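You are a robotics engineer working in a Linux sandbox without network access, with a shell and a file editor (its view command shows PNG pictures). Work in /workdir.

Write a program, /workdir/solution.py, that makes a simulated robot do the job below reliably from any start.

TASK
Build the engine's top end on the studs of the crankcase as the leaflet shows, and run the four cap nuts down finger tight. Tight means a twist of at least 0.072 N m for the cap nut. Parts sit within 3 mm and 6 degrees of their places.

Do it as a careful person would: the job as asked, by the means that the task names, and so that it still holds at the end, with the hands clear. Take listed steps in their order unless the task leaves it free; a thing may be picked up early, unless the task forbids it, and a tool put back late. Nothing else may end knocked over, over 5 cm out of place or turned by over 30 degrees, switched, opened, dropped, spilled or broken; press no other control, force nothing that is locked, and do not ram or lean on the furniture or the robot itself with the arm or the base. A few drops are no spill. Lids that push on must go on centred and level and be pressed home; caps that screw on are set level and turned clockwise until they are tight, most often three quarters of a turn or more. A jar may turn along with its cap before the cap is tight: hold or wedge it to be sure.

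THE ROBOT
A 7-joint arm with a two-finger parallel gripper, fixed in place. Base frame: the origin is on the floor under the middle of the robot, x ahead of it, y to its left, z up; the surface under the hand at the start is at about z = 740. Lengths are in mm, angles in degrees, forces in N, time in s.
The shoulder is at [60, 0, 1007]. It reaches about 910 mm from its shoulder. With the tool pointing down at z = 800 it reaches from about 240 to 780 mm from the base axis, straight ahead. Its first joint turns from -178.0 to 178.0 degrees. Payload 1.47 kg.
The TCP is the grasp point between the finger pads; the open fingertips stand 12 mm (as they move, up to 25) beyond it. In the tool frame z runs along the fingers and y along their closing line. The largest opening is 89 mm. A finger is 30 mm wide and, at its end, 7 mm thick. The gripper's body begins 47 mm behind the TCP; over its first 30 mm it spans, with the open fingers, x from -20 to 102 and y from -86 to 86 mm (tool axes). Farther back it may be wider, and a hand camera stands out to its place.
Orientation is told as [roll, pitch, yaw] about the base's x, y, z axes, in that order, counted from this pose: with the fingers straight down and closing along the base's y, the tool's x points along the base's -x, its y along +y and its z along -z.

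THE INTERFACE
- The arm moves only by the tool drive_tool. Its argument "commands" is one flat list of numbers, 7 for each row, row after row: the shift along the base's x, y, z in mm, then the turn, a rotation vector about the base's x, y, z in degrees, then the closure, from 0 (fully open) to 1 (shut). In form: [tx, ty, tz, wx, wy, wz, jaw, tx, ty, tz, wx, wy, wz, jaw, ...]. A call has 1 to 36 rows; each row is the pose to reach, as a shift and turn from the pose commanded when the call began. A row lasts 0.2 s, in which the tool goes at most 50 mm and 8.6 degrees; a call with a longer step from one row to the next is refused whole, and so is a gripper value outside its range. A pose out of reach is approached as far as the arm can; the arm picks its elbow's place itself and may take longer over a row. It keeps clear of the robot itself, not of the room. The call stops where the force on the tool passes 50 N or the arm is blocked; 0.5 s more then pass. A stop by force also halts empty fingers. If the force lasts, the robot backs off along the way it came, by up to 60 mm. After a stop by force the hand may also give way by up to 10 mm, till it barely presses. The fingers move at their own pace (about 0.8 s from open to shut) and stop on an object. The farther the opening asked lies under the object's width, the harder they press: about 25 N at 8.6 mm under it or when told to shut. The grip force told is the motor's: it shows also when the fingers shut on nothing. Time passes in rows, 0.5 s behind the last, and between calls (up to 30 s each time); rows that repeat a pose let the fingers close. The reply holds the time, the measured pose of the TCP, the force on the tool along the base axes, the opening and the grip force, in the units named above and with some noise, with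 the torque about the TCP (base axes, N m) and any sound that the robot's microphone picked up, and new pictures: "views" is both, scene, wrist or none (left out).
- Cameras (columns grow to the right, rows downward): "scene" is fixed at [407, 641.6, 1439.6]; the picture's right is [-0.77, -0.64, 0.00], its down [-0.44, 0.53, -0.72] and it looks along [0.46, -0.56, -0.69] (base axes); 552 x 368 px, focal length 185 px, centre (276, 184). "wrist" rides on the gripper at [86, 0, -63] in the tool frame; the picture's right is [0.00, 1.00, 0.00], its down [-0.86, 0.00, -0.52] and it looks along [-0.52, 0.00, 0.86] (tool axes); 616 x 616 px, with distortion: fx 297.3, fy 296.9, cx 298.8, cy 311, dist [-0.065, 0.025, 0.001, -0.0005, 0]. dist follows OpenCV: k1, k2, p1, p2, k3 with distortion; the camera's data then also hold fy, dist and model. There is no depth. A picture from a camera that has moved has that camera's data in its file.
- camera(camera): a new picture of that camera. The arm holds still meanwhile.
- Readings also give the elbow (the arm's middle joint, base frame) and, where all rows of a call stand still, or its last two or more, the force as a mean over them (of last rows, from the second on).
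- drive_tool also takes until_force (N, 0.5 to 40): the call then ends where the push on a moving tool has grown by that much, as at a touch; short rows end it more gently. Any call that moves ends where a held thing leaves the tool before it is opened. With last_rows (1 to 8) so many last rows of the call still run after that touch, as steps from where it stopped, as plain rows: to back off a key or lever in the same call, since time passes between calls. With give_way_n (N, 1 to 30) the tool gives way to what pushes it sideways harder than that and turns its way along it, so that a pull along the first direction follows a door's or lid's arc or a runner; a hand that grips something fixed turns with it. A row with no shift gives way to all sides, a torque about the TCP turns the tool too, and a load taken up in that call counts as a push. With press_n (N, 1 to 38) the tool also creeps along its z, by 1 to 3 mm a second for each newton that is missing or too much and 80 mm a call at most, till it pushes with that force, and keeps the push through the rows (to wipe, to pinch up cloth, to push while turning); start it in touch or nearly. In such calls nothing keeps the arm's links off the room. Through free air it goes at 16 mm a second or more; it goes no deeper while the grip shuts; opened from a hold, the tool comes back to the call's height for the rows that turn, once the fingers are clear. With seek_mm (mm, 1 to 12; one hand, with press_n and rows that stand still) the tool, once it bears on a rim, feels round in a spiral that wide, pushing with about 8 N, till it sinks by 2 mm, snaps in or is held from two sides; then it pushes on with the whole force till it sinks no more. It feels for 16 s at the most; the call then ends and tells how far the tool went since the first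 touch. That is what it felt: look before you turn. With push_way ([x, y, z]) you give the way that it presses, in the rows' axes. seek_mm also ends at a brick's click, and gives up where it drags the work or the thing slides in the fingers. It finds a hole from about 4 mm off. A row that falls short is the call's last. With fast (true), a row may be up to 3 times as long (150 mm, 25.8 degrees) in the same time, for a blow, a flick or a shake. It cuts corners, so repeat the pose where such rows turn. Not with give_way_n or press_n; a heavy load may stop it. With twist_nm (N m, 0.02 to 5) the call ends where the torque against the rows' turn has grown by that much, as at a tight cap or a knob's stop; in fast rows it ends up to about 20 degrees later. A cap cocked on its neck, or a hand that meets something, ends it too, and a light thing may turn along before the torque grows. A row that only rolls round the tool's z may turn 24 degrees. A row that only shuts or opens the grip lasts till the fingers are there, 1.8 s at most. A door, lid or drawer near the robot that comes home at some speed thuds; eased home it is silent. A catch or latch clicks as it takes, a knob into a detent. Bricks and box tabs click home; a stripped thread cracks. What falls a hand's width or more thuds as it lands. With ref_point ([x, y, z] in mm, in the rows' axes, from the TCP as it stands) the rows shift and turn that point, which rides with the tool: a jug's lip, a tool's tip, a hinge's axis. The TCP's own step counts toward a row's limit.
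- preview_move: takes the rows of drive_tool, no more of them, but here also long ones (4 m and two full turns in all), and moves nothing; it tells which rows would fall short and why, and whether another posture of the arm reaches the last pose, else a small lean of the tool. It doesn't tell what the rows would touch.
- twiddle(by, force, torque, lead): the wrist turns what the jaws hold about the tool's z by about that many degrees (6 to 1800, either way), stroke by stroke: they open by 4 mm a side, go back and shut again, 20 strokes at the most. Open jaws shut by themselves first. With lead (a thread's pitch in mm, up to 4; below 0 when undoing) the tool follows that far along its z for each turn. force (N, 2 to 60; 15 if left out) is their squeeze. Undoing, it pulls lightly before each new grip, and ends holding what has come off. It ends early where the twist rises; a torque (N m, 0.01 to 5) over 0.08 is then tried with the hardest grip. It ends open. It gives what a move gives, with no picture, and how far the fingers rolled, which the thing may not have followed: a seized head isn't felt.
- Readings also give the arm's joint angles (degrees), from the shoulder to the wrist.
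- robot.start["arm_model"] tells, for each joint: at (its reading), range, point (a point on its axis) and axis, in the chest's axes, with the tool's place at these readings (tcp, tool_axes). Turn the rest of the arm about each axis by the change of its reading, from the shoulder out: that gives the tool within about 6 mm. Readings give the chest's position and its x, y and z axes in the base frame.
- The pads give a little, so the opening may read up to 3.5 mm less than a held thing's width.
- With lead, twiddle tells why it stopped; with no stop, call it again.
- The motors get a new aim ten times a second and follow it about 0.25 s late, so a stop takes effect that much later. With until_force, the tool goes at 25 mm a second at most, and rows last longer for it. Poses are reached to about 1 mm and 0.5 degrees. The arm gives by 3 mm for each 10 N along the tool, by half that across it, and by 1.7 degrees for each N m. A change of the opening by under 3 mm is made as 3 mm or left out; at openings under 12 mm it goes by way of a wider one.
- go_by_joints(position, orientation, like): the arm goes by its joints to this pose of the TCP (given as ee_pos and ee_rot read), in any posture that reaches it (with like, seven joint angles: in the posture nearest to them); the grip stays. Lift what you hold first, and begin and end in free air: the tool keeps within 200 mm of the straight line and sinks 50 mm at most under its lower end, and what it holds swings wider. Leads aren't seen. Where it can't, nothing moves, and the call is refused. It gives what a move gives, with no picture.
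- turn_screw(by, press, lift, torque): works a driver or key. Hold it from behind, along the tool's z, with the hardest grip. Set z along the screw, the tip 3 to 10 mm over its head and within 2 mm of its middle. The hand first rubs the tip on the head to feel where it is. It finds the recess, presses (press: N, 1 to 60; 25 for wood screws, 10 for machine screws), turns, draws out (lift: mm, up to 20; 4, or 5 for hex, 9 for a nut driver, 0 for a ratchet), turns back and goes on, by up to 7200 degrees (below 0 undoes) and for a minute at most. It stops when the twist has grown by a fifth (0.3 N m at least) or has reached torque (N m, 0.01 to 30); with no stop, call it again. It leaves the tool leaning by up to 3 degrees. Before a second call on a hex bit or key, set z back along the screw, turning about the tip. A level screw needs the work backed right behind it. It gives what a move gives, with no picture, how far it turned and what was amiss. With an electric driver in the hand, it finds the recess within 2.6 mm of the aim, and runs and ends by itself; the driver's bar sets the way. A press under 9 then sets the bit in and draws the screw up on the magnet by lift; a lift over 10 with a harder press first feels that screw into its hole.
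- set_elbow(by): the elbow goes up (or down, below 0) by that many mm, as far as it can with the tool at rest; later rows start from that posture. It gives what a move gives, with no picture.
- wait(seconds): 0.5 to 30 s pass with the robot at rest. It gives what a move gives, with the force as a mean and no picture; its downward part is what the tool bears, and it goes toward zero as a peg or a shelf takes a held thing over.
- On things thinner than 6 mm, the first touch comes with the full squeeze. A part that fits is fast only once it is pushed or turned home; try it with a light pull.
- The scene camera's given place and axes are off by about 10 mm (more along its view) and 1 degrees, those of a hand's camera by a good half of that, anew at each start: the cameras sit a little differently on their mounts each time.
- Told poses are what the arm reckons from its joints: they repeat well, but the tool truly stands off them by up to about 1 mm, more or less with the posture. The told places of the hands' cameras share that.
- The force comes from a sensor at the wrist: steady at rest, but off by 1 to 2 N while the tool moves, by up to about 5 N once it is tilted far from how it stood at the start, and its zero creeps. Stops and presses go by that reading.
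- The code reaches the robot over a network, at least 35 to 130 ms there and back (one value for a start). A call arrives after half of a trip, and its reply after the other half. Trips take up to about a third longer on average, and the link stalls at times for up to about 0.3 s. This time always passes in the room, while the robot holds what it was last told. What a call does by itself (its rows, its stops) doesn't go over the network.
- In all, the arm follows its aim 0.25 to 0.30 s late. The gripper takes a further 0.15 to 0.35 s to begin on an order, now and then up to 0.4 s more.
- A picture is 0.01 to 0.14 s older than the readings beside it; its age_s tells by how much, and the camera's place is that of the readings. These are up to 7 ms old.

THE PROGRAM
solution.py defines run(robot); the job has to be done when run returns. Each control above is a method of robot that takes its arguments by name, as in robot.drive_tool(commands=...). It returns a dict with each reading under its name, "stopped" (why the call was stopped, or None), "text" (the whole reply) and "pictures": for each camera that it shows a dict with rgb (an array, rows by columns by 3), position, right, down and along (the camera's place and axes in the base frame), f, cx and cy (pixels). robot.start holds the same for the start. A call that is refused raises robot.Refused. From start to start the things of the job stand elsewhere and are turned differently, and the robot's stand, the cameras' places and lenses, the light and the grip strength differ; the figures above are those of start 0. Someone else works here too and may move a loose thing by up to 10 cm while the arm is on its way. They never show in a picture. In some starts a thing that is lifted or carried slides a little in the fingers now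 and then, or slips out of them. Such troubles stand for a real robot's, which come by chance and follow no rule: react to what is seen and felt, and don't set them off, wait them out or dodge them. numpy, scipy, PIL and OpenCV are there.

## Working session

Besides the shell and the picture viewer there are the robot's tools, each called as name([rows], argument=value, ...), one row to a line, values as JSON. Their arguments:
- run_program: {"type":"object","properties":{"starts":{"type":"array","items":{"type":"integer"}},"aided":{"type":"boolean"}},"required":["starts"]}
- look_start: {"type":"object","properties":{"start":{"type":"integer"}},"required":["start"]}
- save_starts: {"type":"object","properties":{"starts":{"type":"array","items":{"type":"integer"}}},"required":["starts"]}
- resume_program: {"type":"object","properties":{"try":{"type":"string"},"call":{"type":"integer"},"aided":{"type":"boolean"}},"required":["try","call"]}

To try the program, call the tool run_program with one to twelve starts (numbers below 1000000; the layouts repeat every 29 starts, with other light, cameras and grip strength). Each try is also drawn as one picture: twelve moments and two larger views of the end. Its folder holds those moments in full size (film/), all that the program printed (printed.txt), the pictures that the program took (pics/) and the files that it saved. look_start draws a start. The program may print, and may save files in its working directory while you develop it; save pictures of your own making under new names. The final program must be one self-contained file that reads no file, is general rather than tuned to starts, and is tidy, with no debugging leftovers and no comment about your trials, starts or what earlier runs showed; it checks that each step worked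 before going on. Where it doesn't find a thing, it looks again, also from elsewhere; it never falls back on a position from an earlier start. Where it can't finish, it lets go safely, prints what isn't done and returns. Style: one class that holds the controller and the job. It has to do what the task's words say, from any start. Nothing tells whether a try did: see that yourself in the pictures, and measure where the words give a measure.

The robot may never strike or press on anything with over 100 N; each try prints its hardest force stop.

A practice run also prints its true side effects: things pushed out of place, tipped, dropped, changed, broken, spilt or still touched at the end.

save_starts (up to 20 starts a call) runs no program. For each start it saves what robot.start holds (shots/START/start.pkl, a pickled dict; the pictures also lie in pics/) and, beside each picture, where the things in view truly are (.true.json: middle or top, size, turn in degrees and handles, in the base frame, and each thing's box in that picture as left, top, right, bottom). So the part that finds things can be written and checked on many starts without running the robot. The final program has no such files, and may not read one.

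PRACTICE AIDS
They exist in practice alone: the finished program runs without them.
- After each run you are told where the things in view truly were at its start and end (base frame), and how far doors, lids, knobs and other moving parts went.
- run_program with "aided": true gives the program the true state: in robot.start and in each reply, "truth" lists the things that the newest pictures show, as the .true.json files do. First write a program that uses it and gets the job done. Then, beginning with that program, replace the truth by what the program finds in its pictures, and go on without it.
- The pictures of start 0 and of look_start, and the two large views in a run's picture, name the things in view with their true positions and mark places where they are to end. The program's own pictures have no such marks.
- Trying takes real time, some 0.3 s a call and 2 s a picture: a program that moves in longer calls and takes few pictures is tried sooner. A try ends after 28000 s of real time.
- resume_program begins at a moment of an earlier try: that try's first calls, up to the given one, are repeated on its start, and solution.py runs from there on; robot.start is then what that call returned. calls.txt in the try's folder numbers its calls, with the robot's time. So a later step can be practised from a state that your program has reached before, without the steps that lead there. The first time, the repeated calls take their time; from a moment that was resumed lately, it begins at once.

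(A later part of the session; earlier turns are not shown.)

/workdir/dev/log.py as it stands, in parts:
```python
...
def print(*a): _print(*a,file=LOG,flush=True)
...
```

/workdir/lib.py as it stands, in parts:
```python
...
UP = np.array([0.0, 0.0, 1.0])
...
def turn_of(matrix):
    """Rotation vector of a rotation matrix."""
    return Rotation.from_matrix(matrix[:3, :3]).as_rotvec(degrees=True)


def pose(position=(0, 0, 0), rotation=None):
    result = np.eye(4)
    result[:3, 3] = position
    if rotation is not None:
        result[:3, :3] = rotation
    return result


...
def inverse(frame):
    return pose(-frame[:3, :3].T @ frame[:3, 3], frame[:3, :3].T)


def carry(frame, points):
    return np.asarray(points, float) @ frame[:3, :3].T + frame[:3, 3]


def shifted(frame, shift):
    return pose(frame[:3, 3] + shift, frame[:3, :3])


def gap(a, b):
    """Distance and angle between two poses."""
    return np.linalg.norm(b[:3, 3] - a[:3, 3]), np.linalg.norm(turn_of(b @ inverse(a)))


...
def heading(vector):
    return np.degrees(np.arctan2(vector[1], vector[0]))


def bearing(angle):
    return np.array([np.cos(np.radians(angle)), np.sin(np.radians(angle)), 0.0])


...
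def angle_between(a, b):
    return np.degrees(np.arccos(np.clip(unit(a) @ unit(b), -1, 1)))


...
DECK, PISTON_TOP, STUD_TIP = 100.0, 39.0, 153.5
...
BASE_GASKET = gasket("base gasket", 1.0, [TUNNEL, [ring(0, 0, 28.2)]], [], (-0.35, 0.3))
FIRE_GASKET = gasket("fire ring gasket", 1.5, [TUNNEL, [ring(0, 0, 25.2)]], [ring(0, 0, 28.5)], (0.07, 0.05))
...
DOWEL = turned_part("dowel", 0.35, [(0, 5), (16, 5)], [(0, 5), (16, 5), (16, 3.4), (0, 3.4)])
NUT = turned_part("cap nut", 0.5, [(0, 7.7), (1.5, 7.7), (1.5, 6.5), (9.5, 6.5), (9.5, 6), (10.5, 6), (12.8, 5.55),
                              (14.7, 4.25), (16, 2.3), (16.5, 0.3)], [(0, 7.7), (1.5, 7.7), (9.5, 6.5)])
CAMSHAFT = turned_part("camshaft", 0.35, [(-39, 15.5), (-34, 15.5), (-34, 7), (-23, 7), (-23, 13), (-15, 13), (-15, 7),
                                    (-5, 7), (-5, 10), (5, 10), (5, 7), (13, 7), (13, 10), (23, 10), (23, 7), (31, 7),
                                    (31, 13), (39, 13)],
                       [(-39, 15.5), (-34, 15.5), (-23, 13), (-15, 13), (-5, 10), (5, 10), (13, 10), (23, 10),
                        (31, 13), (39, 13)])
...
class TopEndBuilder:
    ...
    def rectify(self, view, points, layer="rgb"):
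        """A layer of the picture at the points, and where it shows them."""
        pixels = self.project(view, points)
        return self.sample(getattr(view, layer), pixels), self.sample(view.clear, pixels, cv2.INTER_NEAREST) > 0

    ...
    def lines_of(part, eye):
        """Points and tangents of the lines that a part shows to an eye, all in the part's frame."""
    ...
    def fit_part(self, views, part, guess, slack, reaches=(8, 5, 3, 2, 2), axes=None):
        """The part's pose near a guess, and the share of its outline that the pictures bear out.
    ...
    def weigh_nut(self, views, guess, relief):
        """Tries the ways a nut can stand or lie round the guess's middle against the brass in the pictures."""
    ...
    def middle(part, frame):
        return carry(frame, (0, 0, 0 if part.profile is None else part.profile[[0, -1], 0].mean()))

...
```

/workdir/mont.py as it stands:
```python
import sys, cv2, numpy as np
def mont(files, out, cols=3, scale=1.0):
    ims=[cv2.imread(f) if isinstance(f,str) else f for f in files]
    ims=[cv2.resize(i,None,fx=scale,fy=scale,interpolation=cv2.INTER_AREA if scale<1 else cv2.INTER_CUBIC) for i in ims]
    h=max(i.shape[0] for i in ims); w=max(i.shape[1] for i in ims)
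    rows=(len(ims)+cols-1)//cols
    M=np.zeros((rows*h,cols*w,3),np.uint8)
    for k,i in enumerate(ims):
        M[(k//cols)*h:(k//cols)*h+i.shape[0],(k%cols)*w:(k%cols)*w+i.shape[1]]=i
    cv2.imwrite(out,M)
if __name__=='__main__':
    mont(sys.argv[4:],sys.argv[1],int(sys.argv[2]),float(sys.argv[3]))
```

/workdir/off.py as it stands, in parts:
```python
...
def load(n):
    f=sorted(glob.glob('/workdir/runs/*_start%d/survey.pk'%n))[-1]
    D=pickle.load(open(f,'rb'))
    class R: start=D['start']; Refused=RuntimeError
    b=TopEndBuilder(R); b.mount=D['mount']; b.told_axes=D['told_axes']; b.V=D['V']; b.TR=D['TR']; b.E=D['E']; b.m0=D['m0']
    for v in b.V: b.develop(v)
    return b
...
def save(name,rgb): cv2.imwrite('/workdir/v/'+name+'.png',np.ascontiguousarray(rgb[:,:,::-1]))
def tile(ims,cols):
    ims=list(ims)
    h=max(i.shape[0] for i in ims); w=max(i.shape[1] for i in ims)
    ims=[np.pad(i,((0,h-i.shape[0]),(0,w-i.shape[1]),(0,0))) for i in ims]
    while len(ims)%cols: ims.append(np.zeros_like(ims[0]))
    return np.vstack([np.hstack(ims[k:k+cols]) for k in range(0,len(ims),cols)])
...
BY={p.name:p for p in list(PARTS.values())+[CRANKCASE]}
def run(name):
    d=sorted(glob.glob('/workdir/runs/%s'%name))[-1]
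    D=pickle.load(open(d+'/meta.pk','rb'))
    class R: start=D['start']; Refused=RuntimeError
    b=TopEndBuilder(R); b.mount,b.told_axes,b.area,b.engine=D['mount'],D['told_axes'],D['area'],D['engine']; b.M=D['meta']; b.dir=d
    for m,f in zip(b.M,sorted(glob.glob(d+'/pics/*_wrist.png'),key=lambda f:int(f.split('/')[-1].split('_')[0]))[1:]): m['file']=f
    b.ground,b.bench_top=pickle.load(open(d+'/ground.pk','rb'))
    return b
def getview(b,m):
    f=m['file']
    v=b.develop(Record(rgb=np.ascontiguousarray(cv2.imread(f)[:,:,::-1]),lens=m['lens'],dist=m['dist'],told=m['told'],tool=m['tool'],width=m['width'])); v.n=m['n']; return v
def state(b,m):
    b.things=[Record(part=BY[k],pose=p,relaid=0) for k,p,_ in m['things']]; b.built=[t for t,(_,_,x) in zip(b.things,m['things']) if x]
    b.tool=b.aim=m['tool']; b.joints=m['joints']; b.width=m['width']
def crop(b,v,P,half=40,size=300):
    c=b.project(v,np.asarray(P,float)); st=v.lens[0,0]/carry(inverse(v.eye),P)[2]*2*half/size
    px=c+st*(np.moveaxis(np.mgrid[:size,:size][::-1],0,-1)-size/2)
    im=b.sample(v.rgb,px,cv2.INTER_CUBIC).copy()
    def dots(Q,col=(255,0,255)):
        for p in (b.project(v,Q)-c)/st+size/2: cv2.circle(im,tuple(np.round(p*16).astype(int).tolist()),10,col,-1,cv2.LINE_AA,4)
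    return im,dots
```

View /workdir/v/m.png

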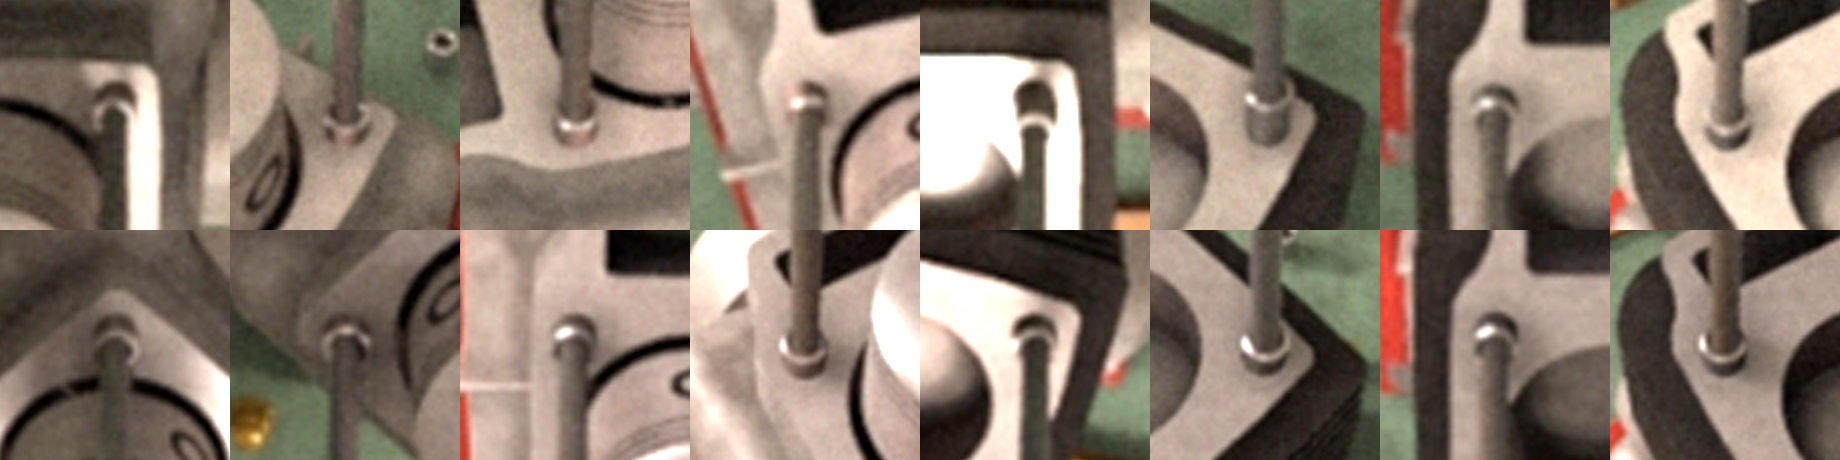

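```bash
cd /workdir; cat > /tmp/a.py <<'E'
import sys; sys.path.insert(0,'/workdir')
from off import *
np.set_printoptions(precision=2,suppress=True,linewidth=200)
def rimscore(b,V,seat,lifts):
    S=0
    for v in V:
        eye=carry(inverse(seat),v.eye[:3,3])
        arc=np.array([bearing(heading(eye)+t) for t in range(-100,101,20)])
        def L(r,dz): return b.rectify(v,carry(seat,r*arc+(lifts[:,None,None]+16+dz)*UP),'light')[0]
        S=S+np.clip(L(4.3,0)-np.maximum(L(5,-3.5),L(3,3.5)),-0.1,0.3).mean(1)
    return S/len(V)
for r in sys.argv[1:]:
    b=run(r); M=[m for m in b.M if m['tag']=='sits']
    for m1,m2 in zip(M[::2],M[1::2]):
        name,seat=m1['info']; part=BY[name]; V=[getview(b,m1),getview(b,m2)]; state(b,m1)
        if part is DOWEL:
            lifts=np.arange(-3,b.engine[2,3]+STUD_TIP-seat[2,3]-10,1.0); S=rimscore(b,V,seat,lifts)
            k=S.argmax(); o=S[np.abs(lifts-lifts[k])>5]
            print(name,lifts[k],'%.2f next %.2f'%(S[k],o.max()),S[:14])
        elif part is NUT:
            t=b.weigh_nut(V,seat,np.full_like(b.ground,seat[2,3])); print(name,(inverse(seat)@t.pose)[:3,3],angle_between(t.pose[:3,2],UP),t.score)
        else:
            out=[]
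            for dz in (0,5,10,20):
                F,s=b.fit_part(V,part,shifted(seat,dz*UP),(2,2,4,4,4,3),axes=b.engine); D=inverse(b.engine)@F; D0=inverse(b.engine)@seat
                out.append('%s%s %.2f'%(np.round(D[:3,3]-D0[:3,3],1),np.round(turn_of(D@inverse(D0)),1),s))
            print(name,' | '.join(out))
E
python3 /tmp/a.py 028_start3 028_start0
```

```text
dowel -1.0 0.18 next 0.05 [ 0.06  0.15  0.18  0.15  0.1   0.03 -0.03 -0.06 -0.07 -0.07 -0.07 -0.06 -0.06 -0.05]
dowel -2.0 0.10 next 0.04 [ 0.06  0.1   0.09  0.07  0.02 -0.05 -0.08 -0.07 -0.06 -0.06 -0.05 -0.04 -0.03 -0.02]
base gasket [-0.3  0.1 -0.7][-0.2  0.1  0.1] 0.66 | [-0.4 -0.1  3.5][ 0.1 -4.3  0.3] 0.54 | [-1.8 -0.6  7.6][-0.1 -1.6  0.4] 0.41 | [ 0.6 -1.8 18.5][-2.3  4.  -0.7] 0.43
barrel [0.3 0.1 0.1][-0.2 -0.1  1. ] 0.88 | [0.3 0.1 0.1][-0.2 -0.1  1. ] 0.88 | [0.3 0.1 0.1][-0.1 -0.1  1. ] 0.87 | [ 0.5 -0.8 16.9][-0.9 -1.1 -1.4] 0.38
dowel 8.0 0.16 next 0.02 [-0.1  -0.09 -0.09 -0.09 -0.08 -0.07 -0.04 -0.01  0.1   0.13  0.16  0.16  0.11  0.01]
dowel -1.0 0.15 next 0.02 [ 0.09  0.13  0.15  0.14  0.07  0.   -0.05 -0.06 -0.06 -0.06 -0.05 -0.03 -0.02 -0.  ]
fire ring gasket [ 0.5 -0.  -0.1][-0.6  0.3  0.6] 0.74 | [ 0.5 -0.  -0. ][-0.6  0.2  0.6] 0.74 | [0.2 0.  7.1][-4.  -2.  -0.2] 0.47 | [-1.6  0.4 19.5][-0.8 -0.3 -1.5] 0.41
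head [ 0.7  0.5 -0.4][-0.5  0.1  0.1] 0.86 | [ 0.7  0.5 -0.4][-0.5  0.1  0.1] 0.86 | [0.3 1.1 5.7][-10.1  -0.1  -0.1] 0.46 | [-1.8 -2.6 17.4][-3.5 -0.4  0.7] 0.40
camshaft [ 2.5 -0.6  3.4][ 0.  -5.8 -0.3] 0.49 | [ 3.8 -0.8  5.1][ -0.1 -11.6  -0.8] 0.59 | [ 2.1 -0.2 10.4][ 0.  -1.2  0.2] 0.45 | [ 1.1  0.3 16.5][-0.   1.  -0.8] 0.41
cover gasket [ 0.7 -0.9 -0.6][ 0.4  0.1 -2.4] 0.84 | [ 0.7 -0.9 -0.6][ 0.4  0.1 -2.4] 0.84 | [ 0.4 -0.9  0.9][-2.   0.4 -2.4] 0.62 | [-0.   1.3 21.5][0.8 0.5 0.8] 0.34
cover [-0.5  0.5 -0.2][-0.6 -0.1  0.4] 0.78 | [-0.5  0.5 -0.2][-0.6 -0.1  0.4] 0.78 | [ 1.7 -0.4  7.7][ 3.3  2.1 -1.5] 0.52 | [ 0.3 -1.6 20.1][-1.9  0.2  0.5] 0.41
cap nut [-0.    0.25  0.  ] 0.0 0.8205821692910704
cap nut [ 0.  -0.5  0. ] 0.0 0.8381619885407251
cap nut [-0.    0.25  0.  ] 0.0 0.8179442957038218
cap nut [-0.   0.5  0. ] 0.0 0.8435104840629818
dowel -1.0 0.17 next 0.06 [ 0.1   0.15  0.17  0.15  0.07 -0.01 -0.08 -0.1  -0.09 -0.09 -0.08 -0.08 -0.07 -0.06]
dowel -2.0 0.12 next 0.02 [ 0.09  0.12  0.12  0.1   0.03 -0.07 -0.08 -0.07 -0.06 -0.06 -0.05 -0.04 -0.03 -0.01]
base gasket [0.3 0.2 0.3][ 0.1  0.3 -0. ] 0.67 | [ 0.2 -0.   3.9][-0.7 -4.2 -0.6] 0.55 | [-1.1  0.4  7. ][-0.6 -0.6 -0.9] 0.44 | [ 1.3 -1.4 18.3][-2.8  2.2 -1.7] 0.39
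barrel [-0.4  0.   0.6][ 0.1 -0.2  0. ] 0.90 | [-0.4  0.   0.6][ 0.1 -0.2  0. ] 0.90 | [-0.4  0.   0.6][ 0.1 -0.2  0. ] 0.90 | [ 0.9 -0.6 18.6][-3.1  2.6 -0.8] 0.39
dowel -1.0 0.20 next 0.01 [ 0.01  0.16  0.2   0.19  0.17  0.11 -0.03 -0.08 -0.08 -0.08 -0.08 -0.08 -0.07 -0.04]
dowel -1.0 0.18 next 0.02 [ 0.08  0.17  0.18  0.15  0.09  0.02 -0.04 -0.06 -0.06 -0.06 -0.06 -0.04 -0.02 -0.01]
fire ring gasket [ 0.5 -0.1  0.7][-0.1  0.1 -0.2] 0.81 | [ 0.5 -0.1  0.7][-0.2  0.1 -0.2] 0.81 | [ 0.3 -0.2  6. ][-4.  -4.3 -0.7] 0.55 | [-1.2  1.1 20.6][-2.3 -2.8 -0.1] 0.38
head [-0.3  0.1  0.5][ 0.   0.1 -0.1] 0.86 | [-0.3  0.1  0.5][ 0.   0.1 -0.1] 0.86 | [-0.3  0.1  0.5][ 0.   0.1 -0.1] 0.86 | [ 0.2 -2.  23. ][-2.6 -2.7  0.6] 0.40
camshaft [ 0.3 -0.8  2.7][-0.  -2.7  1.3] 0.42 | [ 1.6 -0.3  5.5][  0.2 -11.4  -1.1] 0.56 | [-0.5 -0.  12. ][ 0.  -2.  -1.8] 0.51 | [-1.1  0.6 17.5][ 0.1 -3.3 -0.4] 0.47
cover gasket [-1.5  0.7  0.4][ 0.2  0.1 -0.7] 0.79 | [-1.5  0.7  0.4][ 0.2  0.1 -0.7] 0.79 | [-1.4  0.9  3.7][-5.3 -0.6 -0.6] 0.54 | [ 0.8 -1.8 20.2][-1.6  1.3 -1. ] 0.40
cover [ 0.4 -0.   0.4][-1.5 -0.1  1.2] 0.71 | [ 0.4 -0.1  0.4][-1.5 -0.1  1.2] 0.71 | [-1.1  0.2  5.8][-4.1 -4.3  1.7] 0.47 | [-1.   0.8 15.5][ 5.3 -0.4 -0. ] 0.41
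cap nut [-0.   -0.25  0.  ] 0.0 0.7822739463368565
cap nut [-0.5  -0.75  0.  ] 0.0 0.7709635251062509
cap nut [-0. -1.  0.] 0.0 0.7704796753303026
cap nut [-0.  -0.5  0. ] 0.0 0.7825907524171646
```

```bash
cd /workdir; cat > /tmp/a.py <<'E'
import sys; sys.path.insert(0,'/workdir')
from off import *
ims=[]
for r in ('028_start3','028_start0'):
    b=run(r); seen={}
    for m in b.M:
        if m['tag']=='inspect':
            name,grip=m['held']; part=BY[name]
            if part not in(DOWEL,NUT,CAMSHAFT,BASE_GASKET,FIRE_GASKET): continue
            seen[name]=seen.get(name,0)+1
            if seen[name]>(3 if part is DOWEL else 2 if part is NUT else 1): continue
            v=getview(b,m); F=m['tool']@grip
            im,d=crop(b,v,b.middle(part,F),22 if part in(DOWEL,NUT) else 60,230); im[:]=np.clip(im*1.3,0,255)
            L=b.lines_of(part,carry(inverse(F),v.eye[:3,3])); d(carry(F,L[::2,:3])); ims.append(im)
            if part is CAMSHAFT: print([t for t in m['truth'] if 'cams' in t['name']])
save('m',tile(ims,8))
E
python3 /tmp/a.py
```

```text
[{'name': 'new camshaft', 'centre': [531.0, 164.0, 1032.0], 'size': [80.0, 32.0, 32.0], 'yaw': -97.0, 'tilt': 3, 'foot_top_z': [1014.0, 1051.0]}]
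[{'name': 'new camshaft', 'centre': [482.0, 214.0, 1029.0], 'size': [80.0, 32.0, 32.0], 'yaw': -95.0, 'tilt': 4, 'foot_top_z': [1011.0, 1048.0]}]
```

View /workdir/v/m.png

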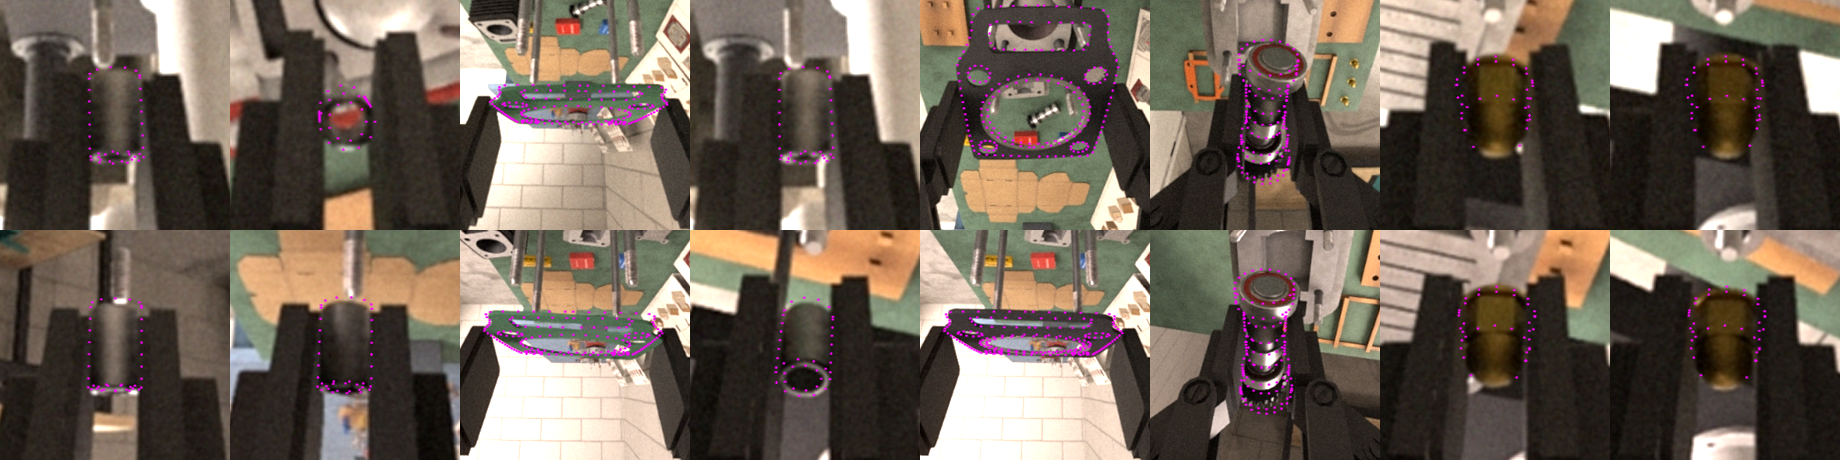

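```bash
cd /workdir; cat > /tmp/a.py <<'E'
import sys; sys.path.insert(0,'/workdir')
from off import *
np.set_printoptions(precision=1,suppress=True,linewidth=200)
def inhand(b,v,part,grip):
    small=part in(DOWEL,NUT)
    starts=[(0,0,0)]+[6*bearing(a)[[0,2,1]] for a in range(0,360,60)]
    R=[]
    for st in starts:
        F,s=b.fit_part([v],part,v.tool@shifted(grip,st),(2,.5,2,1,3,1) if small else (3,1,3,3,5,4),(6,4,2,2) if small else (10,6,4,2,2),v.tool)
        R.append((s,inverse(v.tool)@F))
    return R
for r in sys.argv[1:]:
    b=run(r)
    for m in b.M:
        if m['tag']=='inspect':
            name,grip=m['held']; part=BY[name]; v=getview(b,m); out=''
            for off in ((0,0,0),(5,0,0),(0,0,-5),(-4,0,4)):
                R=inhand(b,v,part,shifted(grip,off)); s,G=max(R,key=first)
                out+=' | %s %.0f %.2f/%.2f'%(b.middle(part,G)-b.middle(part,grip),gap(G,grip)[1],s,R[0][0])
            print('%-6s'%name[:6],out)
E
python3 /tmp/a.py 028_start3 028_start0
```

```text
dowel   | [-3.9  0.1  3.9] 1 0.69/0.69 | [-0.8  0.   0.9] 1 0.73/0.59 | [ 4.1 -0.1 -8.7] 0 0.73/0.47 | [-3.8  0.   3.9] 1 0.73/0.73
dowel   | [-0.2  0.  -0.3] 0 0.67/0.67 | [-0.8  0.   0.1] 1 0.70/0.41 | [ 5.4  0.1 -5.6] 0 0.62/0.30 | [-8.1 -0.  -2.7] 1 0.71/0.67
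base g  | [-0.9  0.2  0.7] 2 0.60/0.60 | [-0.9  0.2  0.5] 2 0.56/0.48 | [-2.8  1.6  1.5] 3 0.57/0.46 | [-1.4  0.3  1.3] 2 0.60/0.59
barrel  | [-0.2  0.3  1. ] 1 0.88/0.88 | [-0.2  0.3  1. ] 1 0.89/0.64 | [-0.2  0.3  1. ] 1 0.89/0.51 | [-0.2  0.3  1. ] 1 0.88/0.87
dowel   | [-4.2 -0.1  4.4] 0 0.68/0.61 | [ 2.7  0.  -3.6] 1 0.57/0.46 | [-2.  -0.1  1.9] 0 0.66/0.43 | [-3.9 -0.   3.8] 0 0.70/0.70
dowel   | [-4.3  0.   3.9] 1 0.66/0.46 | [-1.2 -0.1  1. ] 1 0.61/0.31 | [-2.5 -0.   2.1] 1 0.65/0.32 | [-4.2  0.   3.9] 1 0.66/0.66
fire r  | [ 0.1  0.1 -1.7] 3 0.69/0.68 | [ 0.1  0.1 -1.7] 3 0.69/0.37 | [-0.   0.1 -1.6] 3 0.69/0.68 | [-0.1  0.1 -1.5] 3 0.70/0.70
head    | [-0.5  0.5 -0.8] 0 0.95/0.95 | [-0.5  0.5 -0.8] 0 0.95/0.54 | [-0.5  0.5 -0.8] 0 0.95/0.94 | [-0.5  0.5 -0.8] 0 0.95/0.58
camsha  | [-0.6 -1.2 -0.1] 2 0.49/0.49 | [-0.6 -1.  -0. ] 2 0.50/0.47 | [-2.  -1.   1.1] 3 0.53/0.51 | [-6.5 -1.3  4. ] 6 0.56/0.56
cover   | [ 0.1  0.1 -1.4] 2 0.78/0.76 | [ 0.   0.1 -1.4] 2 0.76/0.43 | [ 0.   0.1 -1.4] 2 0.76/0.76 | [ 0.   0.1 -1.3] 2 0.75/0.74
cover   | [ 0.4  0.4 -0.1] 1 0.78/0.77 | [ 0.5  0.4 -0.2] 1 0.76/0.56 | [ 0.5  0.3 -0.2] 1 0.77/0.43 | [ 0.5  0.4 -0.2] 1 0.77/0.60
cap nu  | [0.3 0.  0.2] 1 0.48/0.48 | [ 3.6 -0.1  6.5] 1 0.54/0.41 | [-1.9  0.1  1. ] 0 0.49/0.44 | [-0.4  0.  -0.7] 0 0.55/0.37
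cap nu  | [ 3.3 -0.  -4.9] 0 0.72/0.66 | [ 2.9 -0.  -4.5] 0 0.72/0.37 | [-2.1  0.   0.9] 0 0.67/0.34 | [-0.5  0.1 -0.9] 0 0.67/0.58
cap nu  | [ 3.3 -0.1 -5.1] 0 0.93/0.84 | [ 2.9 -0.1 -4.7] 0 0.93/0.56 | [ 1.9 -0.2 -3.7] 0 0.88/0.88 | [-0.5  0.1 -0.9] 0 0.79/0.77
cap nu  | [ 3.7 -0.1  5.9] 1 0.69/0.57 | [ 3.3 -0.1  6.3] 1 0.66/0.52 | [-6.5  0.1 -5.7] 0 0.66/0.51 | [-0.1 -0.  10.4] 0 0.67/0.45
dowel   | [-3.7  0.  -6.5] 2 0.83/0.66 | [-0.7 -0.1  0.3] 1 0.63/0.33 | [-6.4  0.  -4.7] 3 0.92/0.61 | [-8.9  0.   8.3] 4 0.81/0.65
dowel   | [-1.   0.   0.3] 2 0.85/0.85 | [-1.4  0.   0.6] 1 0.89/0.36 | [-2.1 -0.   1.3] 1 0.85/0.50 | [-1.  -0.   0.2] 2 0.79/0.78
base g  | [-1.  -0.  -0.7] 3 0.54/0.51 | [-1.3  0.1 -0.8] 3 0.63/0.46 | [-1.8  0.  -0.4] 3 0.63/0.46 | [-1.8 -0.  -0. ] 3 0.57/0.51
barrel  | [ 0.2 -0.2 -0.3] 0 0.99/0.99 | [ 0.2 -0.2 -0.3] 0 0.99/0.56 | [ 0.2 -0.2 -0.3] 0 1.00/0.74 | [ 0.2 -0.2 -0.3] 0 1.00/0.99
dowel   | [-4.4  0.1  3.5] 0 1.00/0.80 | [ 3.1  0.2 -3. ] 2 0.83/0.32 | [-2.8  0.1  1.9] 0 1.00/0.41 | [-4.4  0.1  3.4] 0 1.00/1.00
dowel   | [-3.8 -0.1  3.6] 1 0.79/0.72 | [-1.4 -0.   1.1] 1 0.75/0.39 | [-2.1 -0.1  1.8] 1 0.75/0.45 | [-3.9 -0.1  3.7] 1 0.82/0.82
fire r  | [-1.5  0.1  0.6] 2 0.61/0.61 | [-1.4  0.1  0.4] 2 0.60/0.43 | [-5.9  0.1  3.4] 2 0.60/0.52 | [-1.3  0.1  0.4] 2 0.61/0.60
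head    | [0.4 0.3 0.1] 0 0.87/0.87 | [0.4 0.3 0.1] 0 0.87/0.48 | [0.4 0.3 0.1] 0 0.87/0.57 | [0.4 0.3 0.1] 0 0.87/0.87
camsha  | [-4.6 -1.2  4.6] 5 0.73/0.71 | [-4.2 -1.1  4.3] 5 0.72/0.47 | [-2.9 -1.3  3.4] 4 0.65/0.42 | [-5.  -1.1  4.9] 5 0.73/0.72
cover   | [-0.1 -0.1 -0.9] 3 0.72/0.71 | [-0.1 -0.1 -0.9] 3 0.71/0.42 | [-0.1 -0.1 -0.9] 3 0.72/0.72 | [-0.1 -0.1 -0.8] 3 0.70/0.69
cover   | [1.1 0.3 0.1] 1 0.77/0.77 | [0.7 0.2 0.3] 1 0.75/0.50 | [1.1 0.3 0. ] 1 0.77/0.37 | [0.3 0.1 0.6] 0 0.77/0.77
cap nu  | [-0.5 -0.  -0.4] 0 0.68/0.68 | [-1.  -0.   0.1] 0 0.63/0.51 | [-1.9 -0.1  1.1] 0 0.63/0.53 | [-8.3 -0.1  8.1] 1 0.64/0.63
cap nu  | [-1.   0.  -0.7] 0 0.54/0.54 | [-1.4 -0.  -0.3] 0 0.58/0.36 | [-2.5 -0.   0.7] 1 0.58/0.49 | [-4.8 -0.1  3.3] 0 0.59/0.59
cap nu  | [-3.8 -0.1  2. ] 1 0.69/0.44 | [ 9.9  0.1 -0.5] 0 0.63/0.36 | [-2.5 -0.   0.7] 1 0.74/0.49 | [-4.8 -0.1  3.3] 0 0.74/0.74
cap nu  | [-4.5 -0.2  3.6] 1 0.74/0.63 | [ 2.7  0.1 -4.2] 1 0.71/0.56 | [-6.3 -0.1 -5.5] 1 0.82/0.56 | [-8.6 -0.3  7.9] 1 0.74/0.73
```

```bash
cd /workdir; cat > /tmp/a.py <<'E'
import sys; sys.path.insert(0,'/workdir')
from off import *
for r in ('028_start3','028_start0'):
    b=run(r); last=None
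    for m in b.M:
        for t in m['truth']:
            if 'cams' in t['name'] and t!=last: print(m['n'],m['tag'],t['centre'],t['yaw'],t['tilt']); last=t
import json
for n in range(20):
    T=[t for f in glob.glob('shots/%d/**/*.true.json'%n,recursive=True) for t in (lambda j: j if isinstance(j,list) else j.get('things',[]))(json.load(open(f))) if 'cams' in t['name']]
    print(n,T[0]['tilt'] if T else None,T[0]['centre'][2] if T else '',end=' | ')
E
python3 /tmp/a.py
```

```text
1 survey [568.0, -169.0, 755.0] 41.0 2
480 inspect [531.0, 164.0, 1032.0] -97.0 3
494 sits [530.0, 160.0, 963.0] -91.0 13
534 sits [530.0, 165.0, 958.0] -91.0 7
1 survey [493.0, 78.0, 755.0] -14.0 2
430 inspect [482.0, 214.0, 1029.0] -95.0 4
444 sits [480.0, 213.0, 963.0] -91.0 14
485 sits [480.0, 215.0, 958.0] -90.0 7
0 2 755.0 | 1 2 755.0 | 2 2 755.0 | 3 2 755.0 | 4 94 755.0 | 5 31 760.0 | 6 9 759.0 | 7 39 755.0 | 8 10 761.0 | 9 2 755.0 | 10 2 755.0 | 11 2 755.0 | 12 2 755.0 | 13 8 761.0 | 14 3 767.0 | 15 2 767.0 | 16 2 755.0 | 17 90 755.0 | 18 28 755.0 | 19 2 755.0 | 
```

```bash
cd /workdir; cat > /tmp/a.py <<'E'
import sys; sys.path.insert(0,'/workdir')
from off import *
ims=[]
for r in ('028_start3','028_start0'):
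    b=run(r)
    for m in b.M:
        if m['info'] and m['info'][0]=='camshaft' and m['tag'] in('locate','confirm','sits'):
            v=getview(b,m); im,d=crop(b,v,m['info'][1][:3,3],50,300); ims.append(np.clip(im*1.3,0,255).astype(np.uint8))
for f,(x,y) in (('leaf1',(312,125)),('leaf4',(315,262))):
    im=cv2.imread('runs/003_start0/%s.png'%f)[y-50:y+50,x-50:x+50,::-1]; ims.append(cv2.resize(im,(300,300),interpolation=cv2.INTER_CUBIC))
save('m',tile(ims,6))
E
python3 /tmp/a.py
```

```text
(no output)
```

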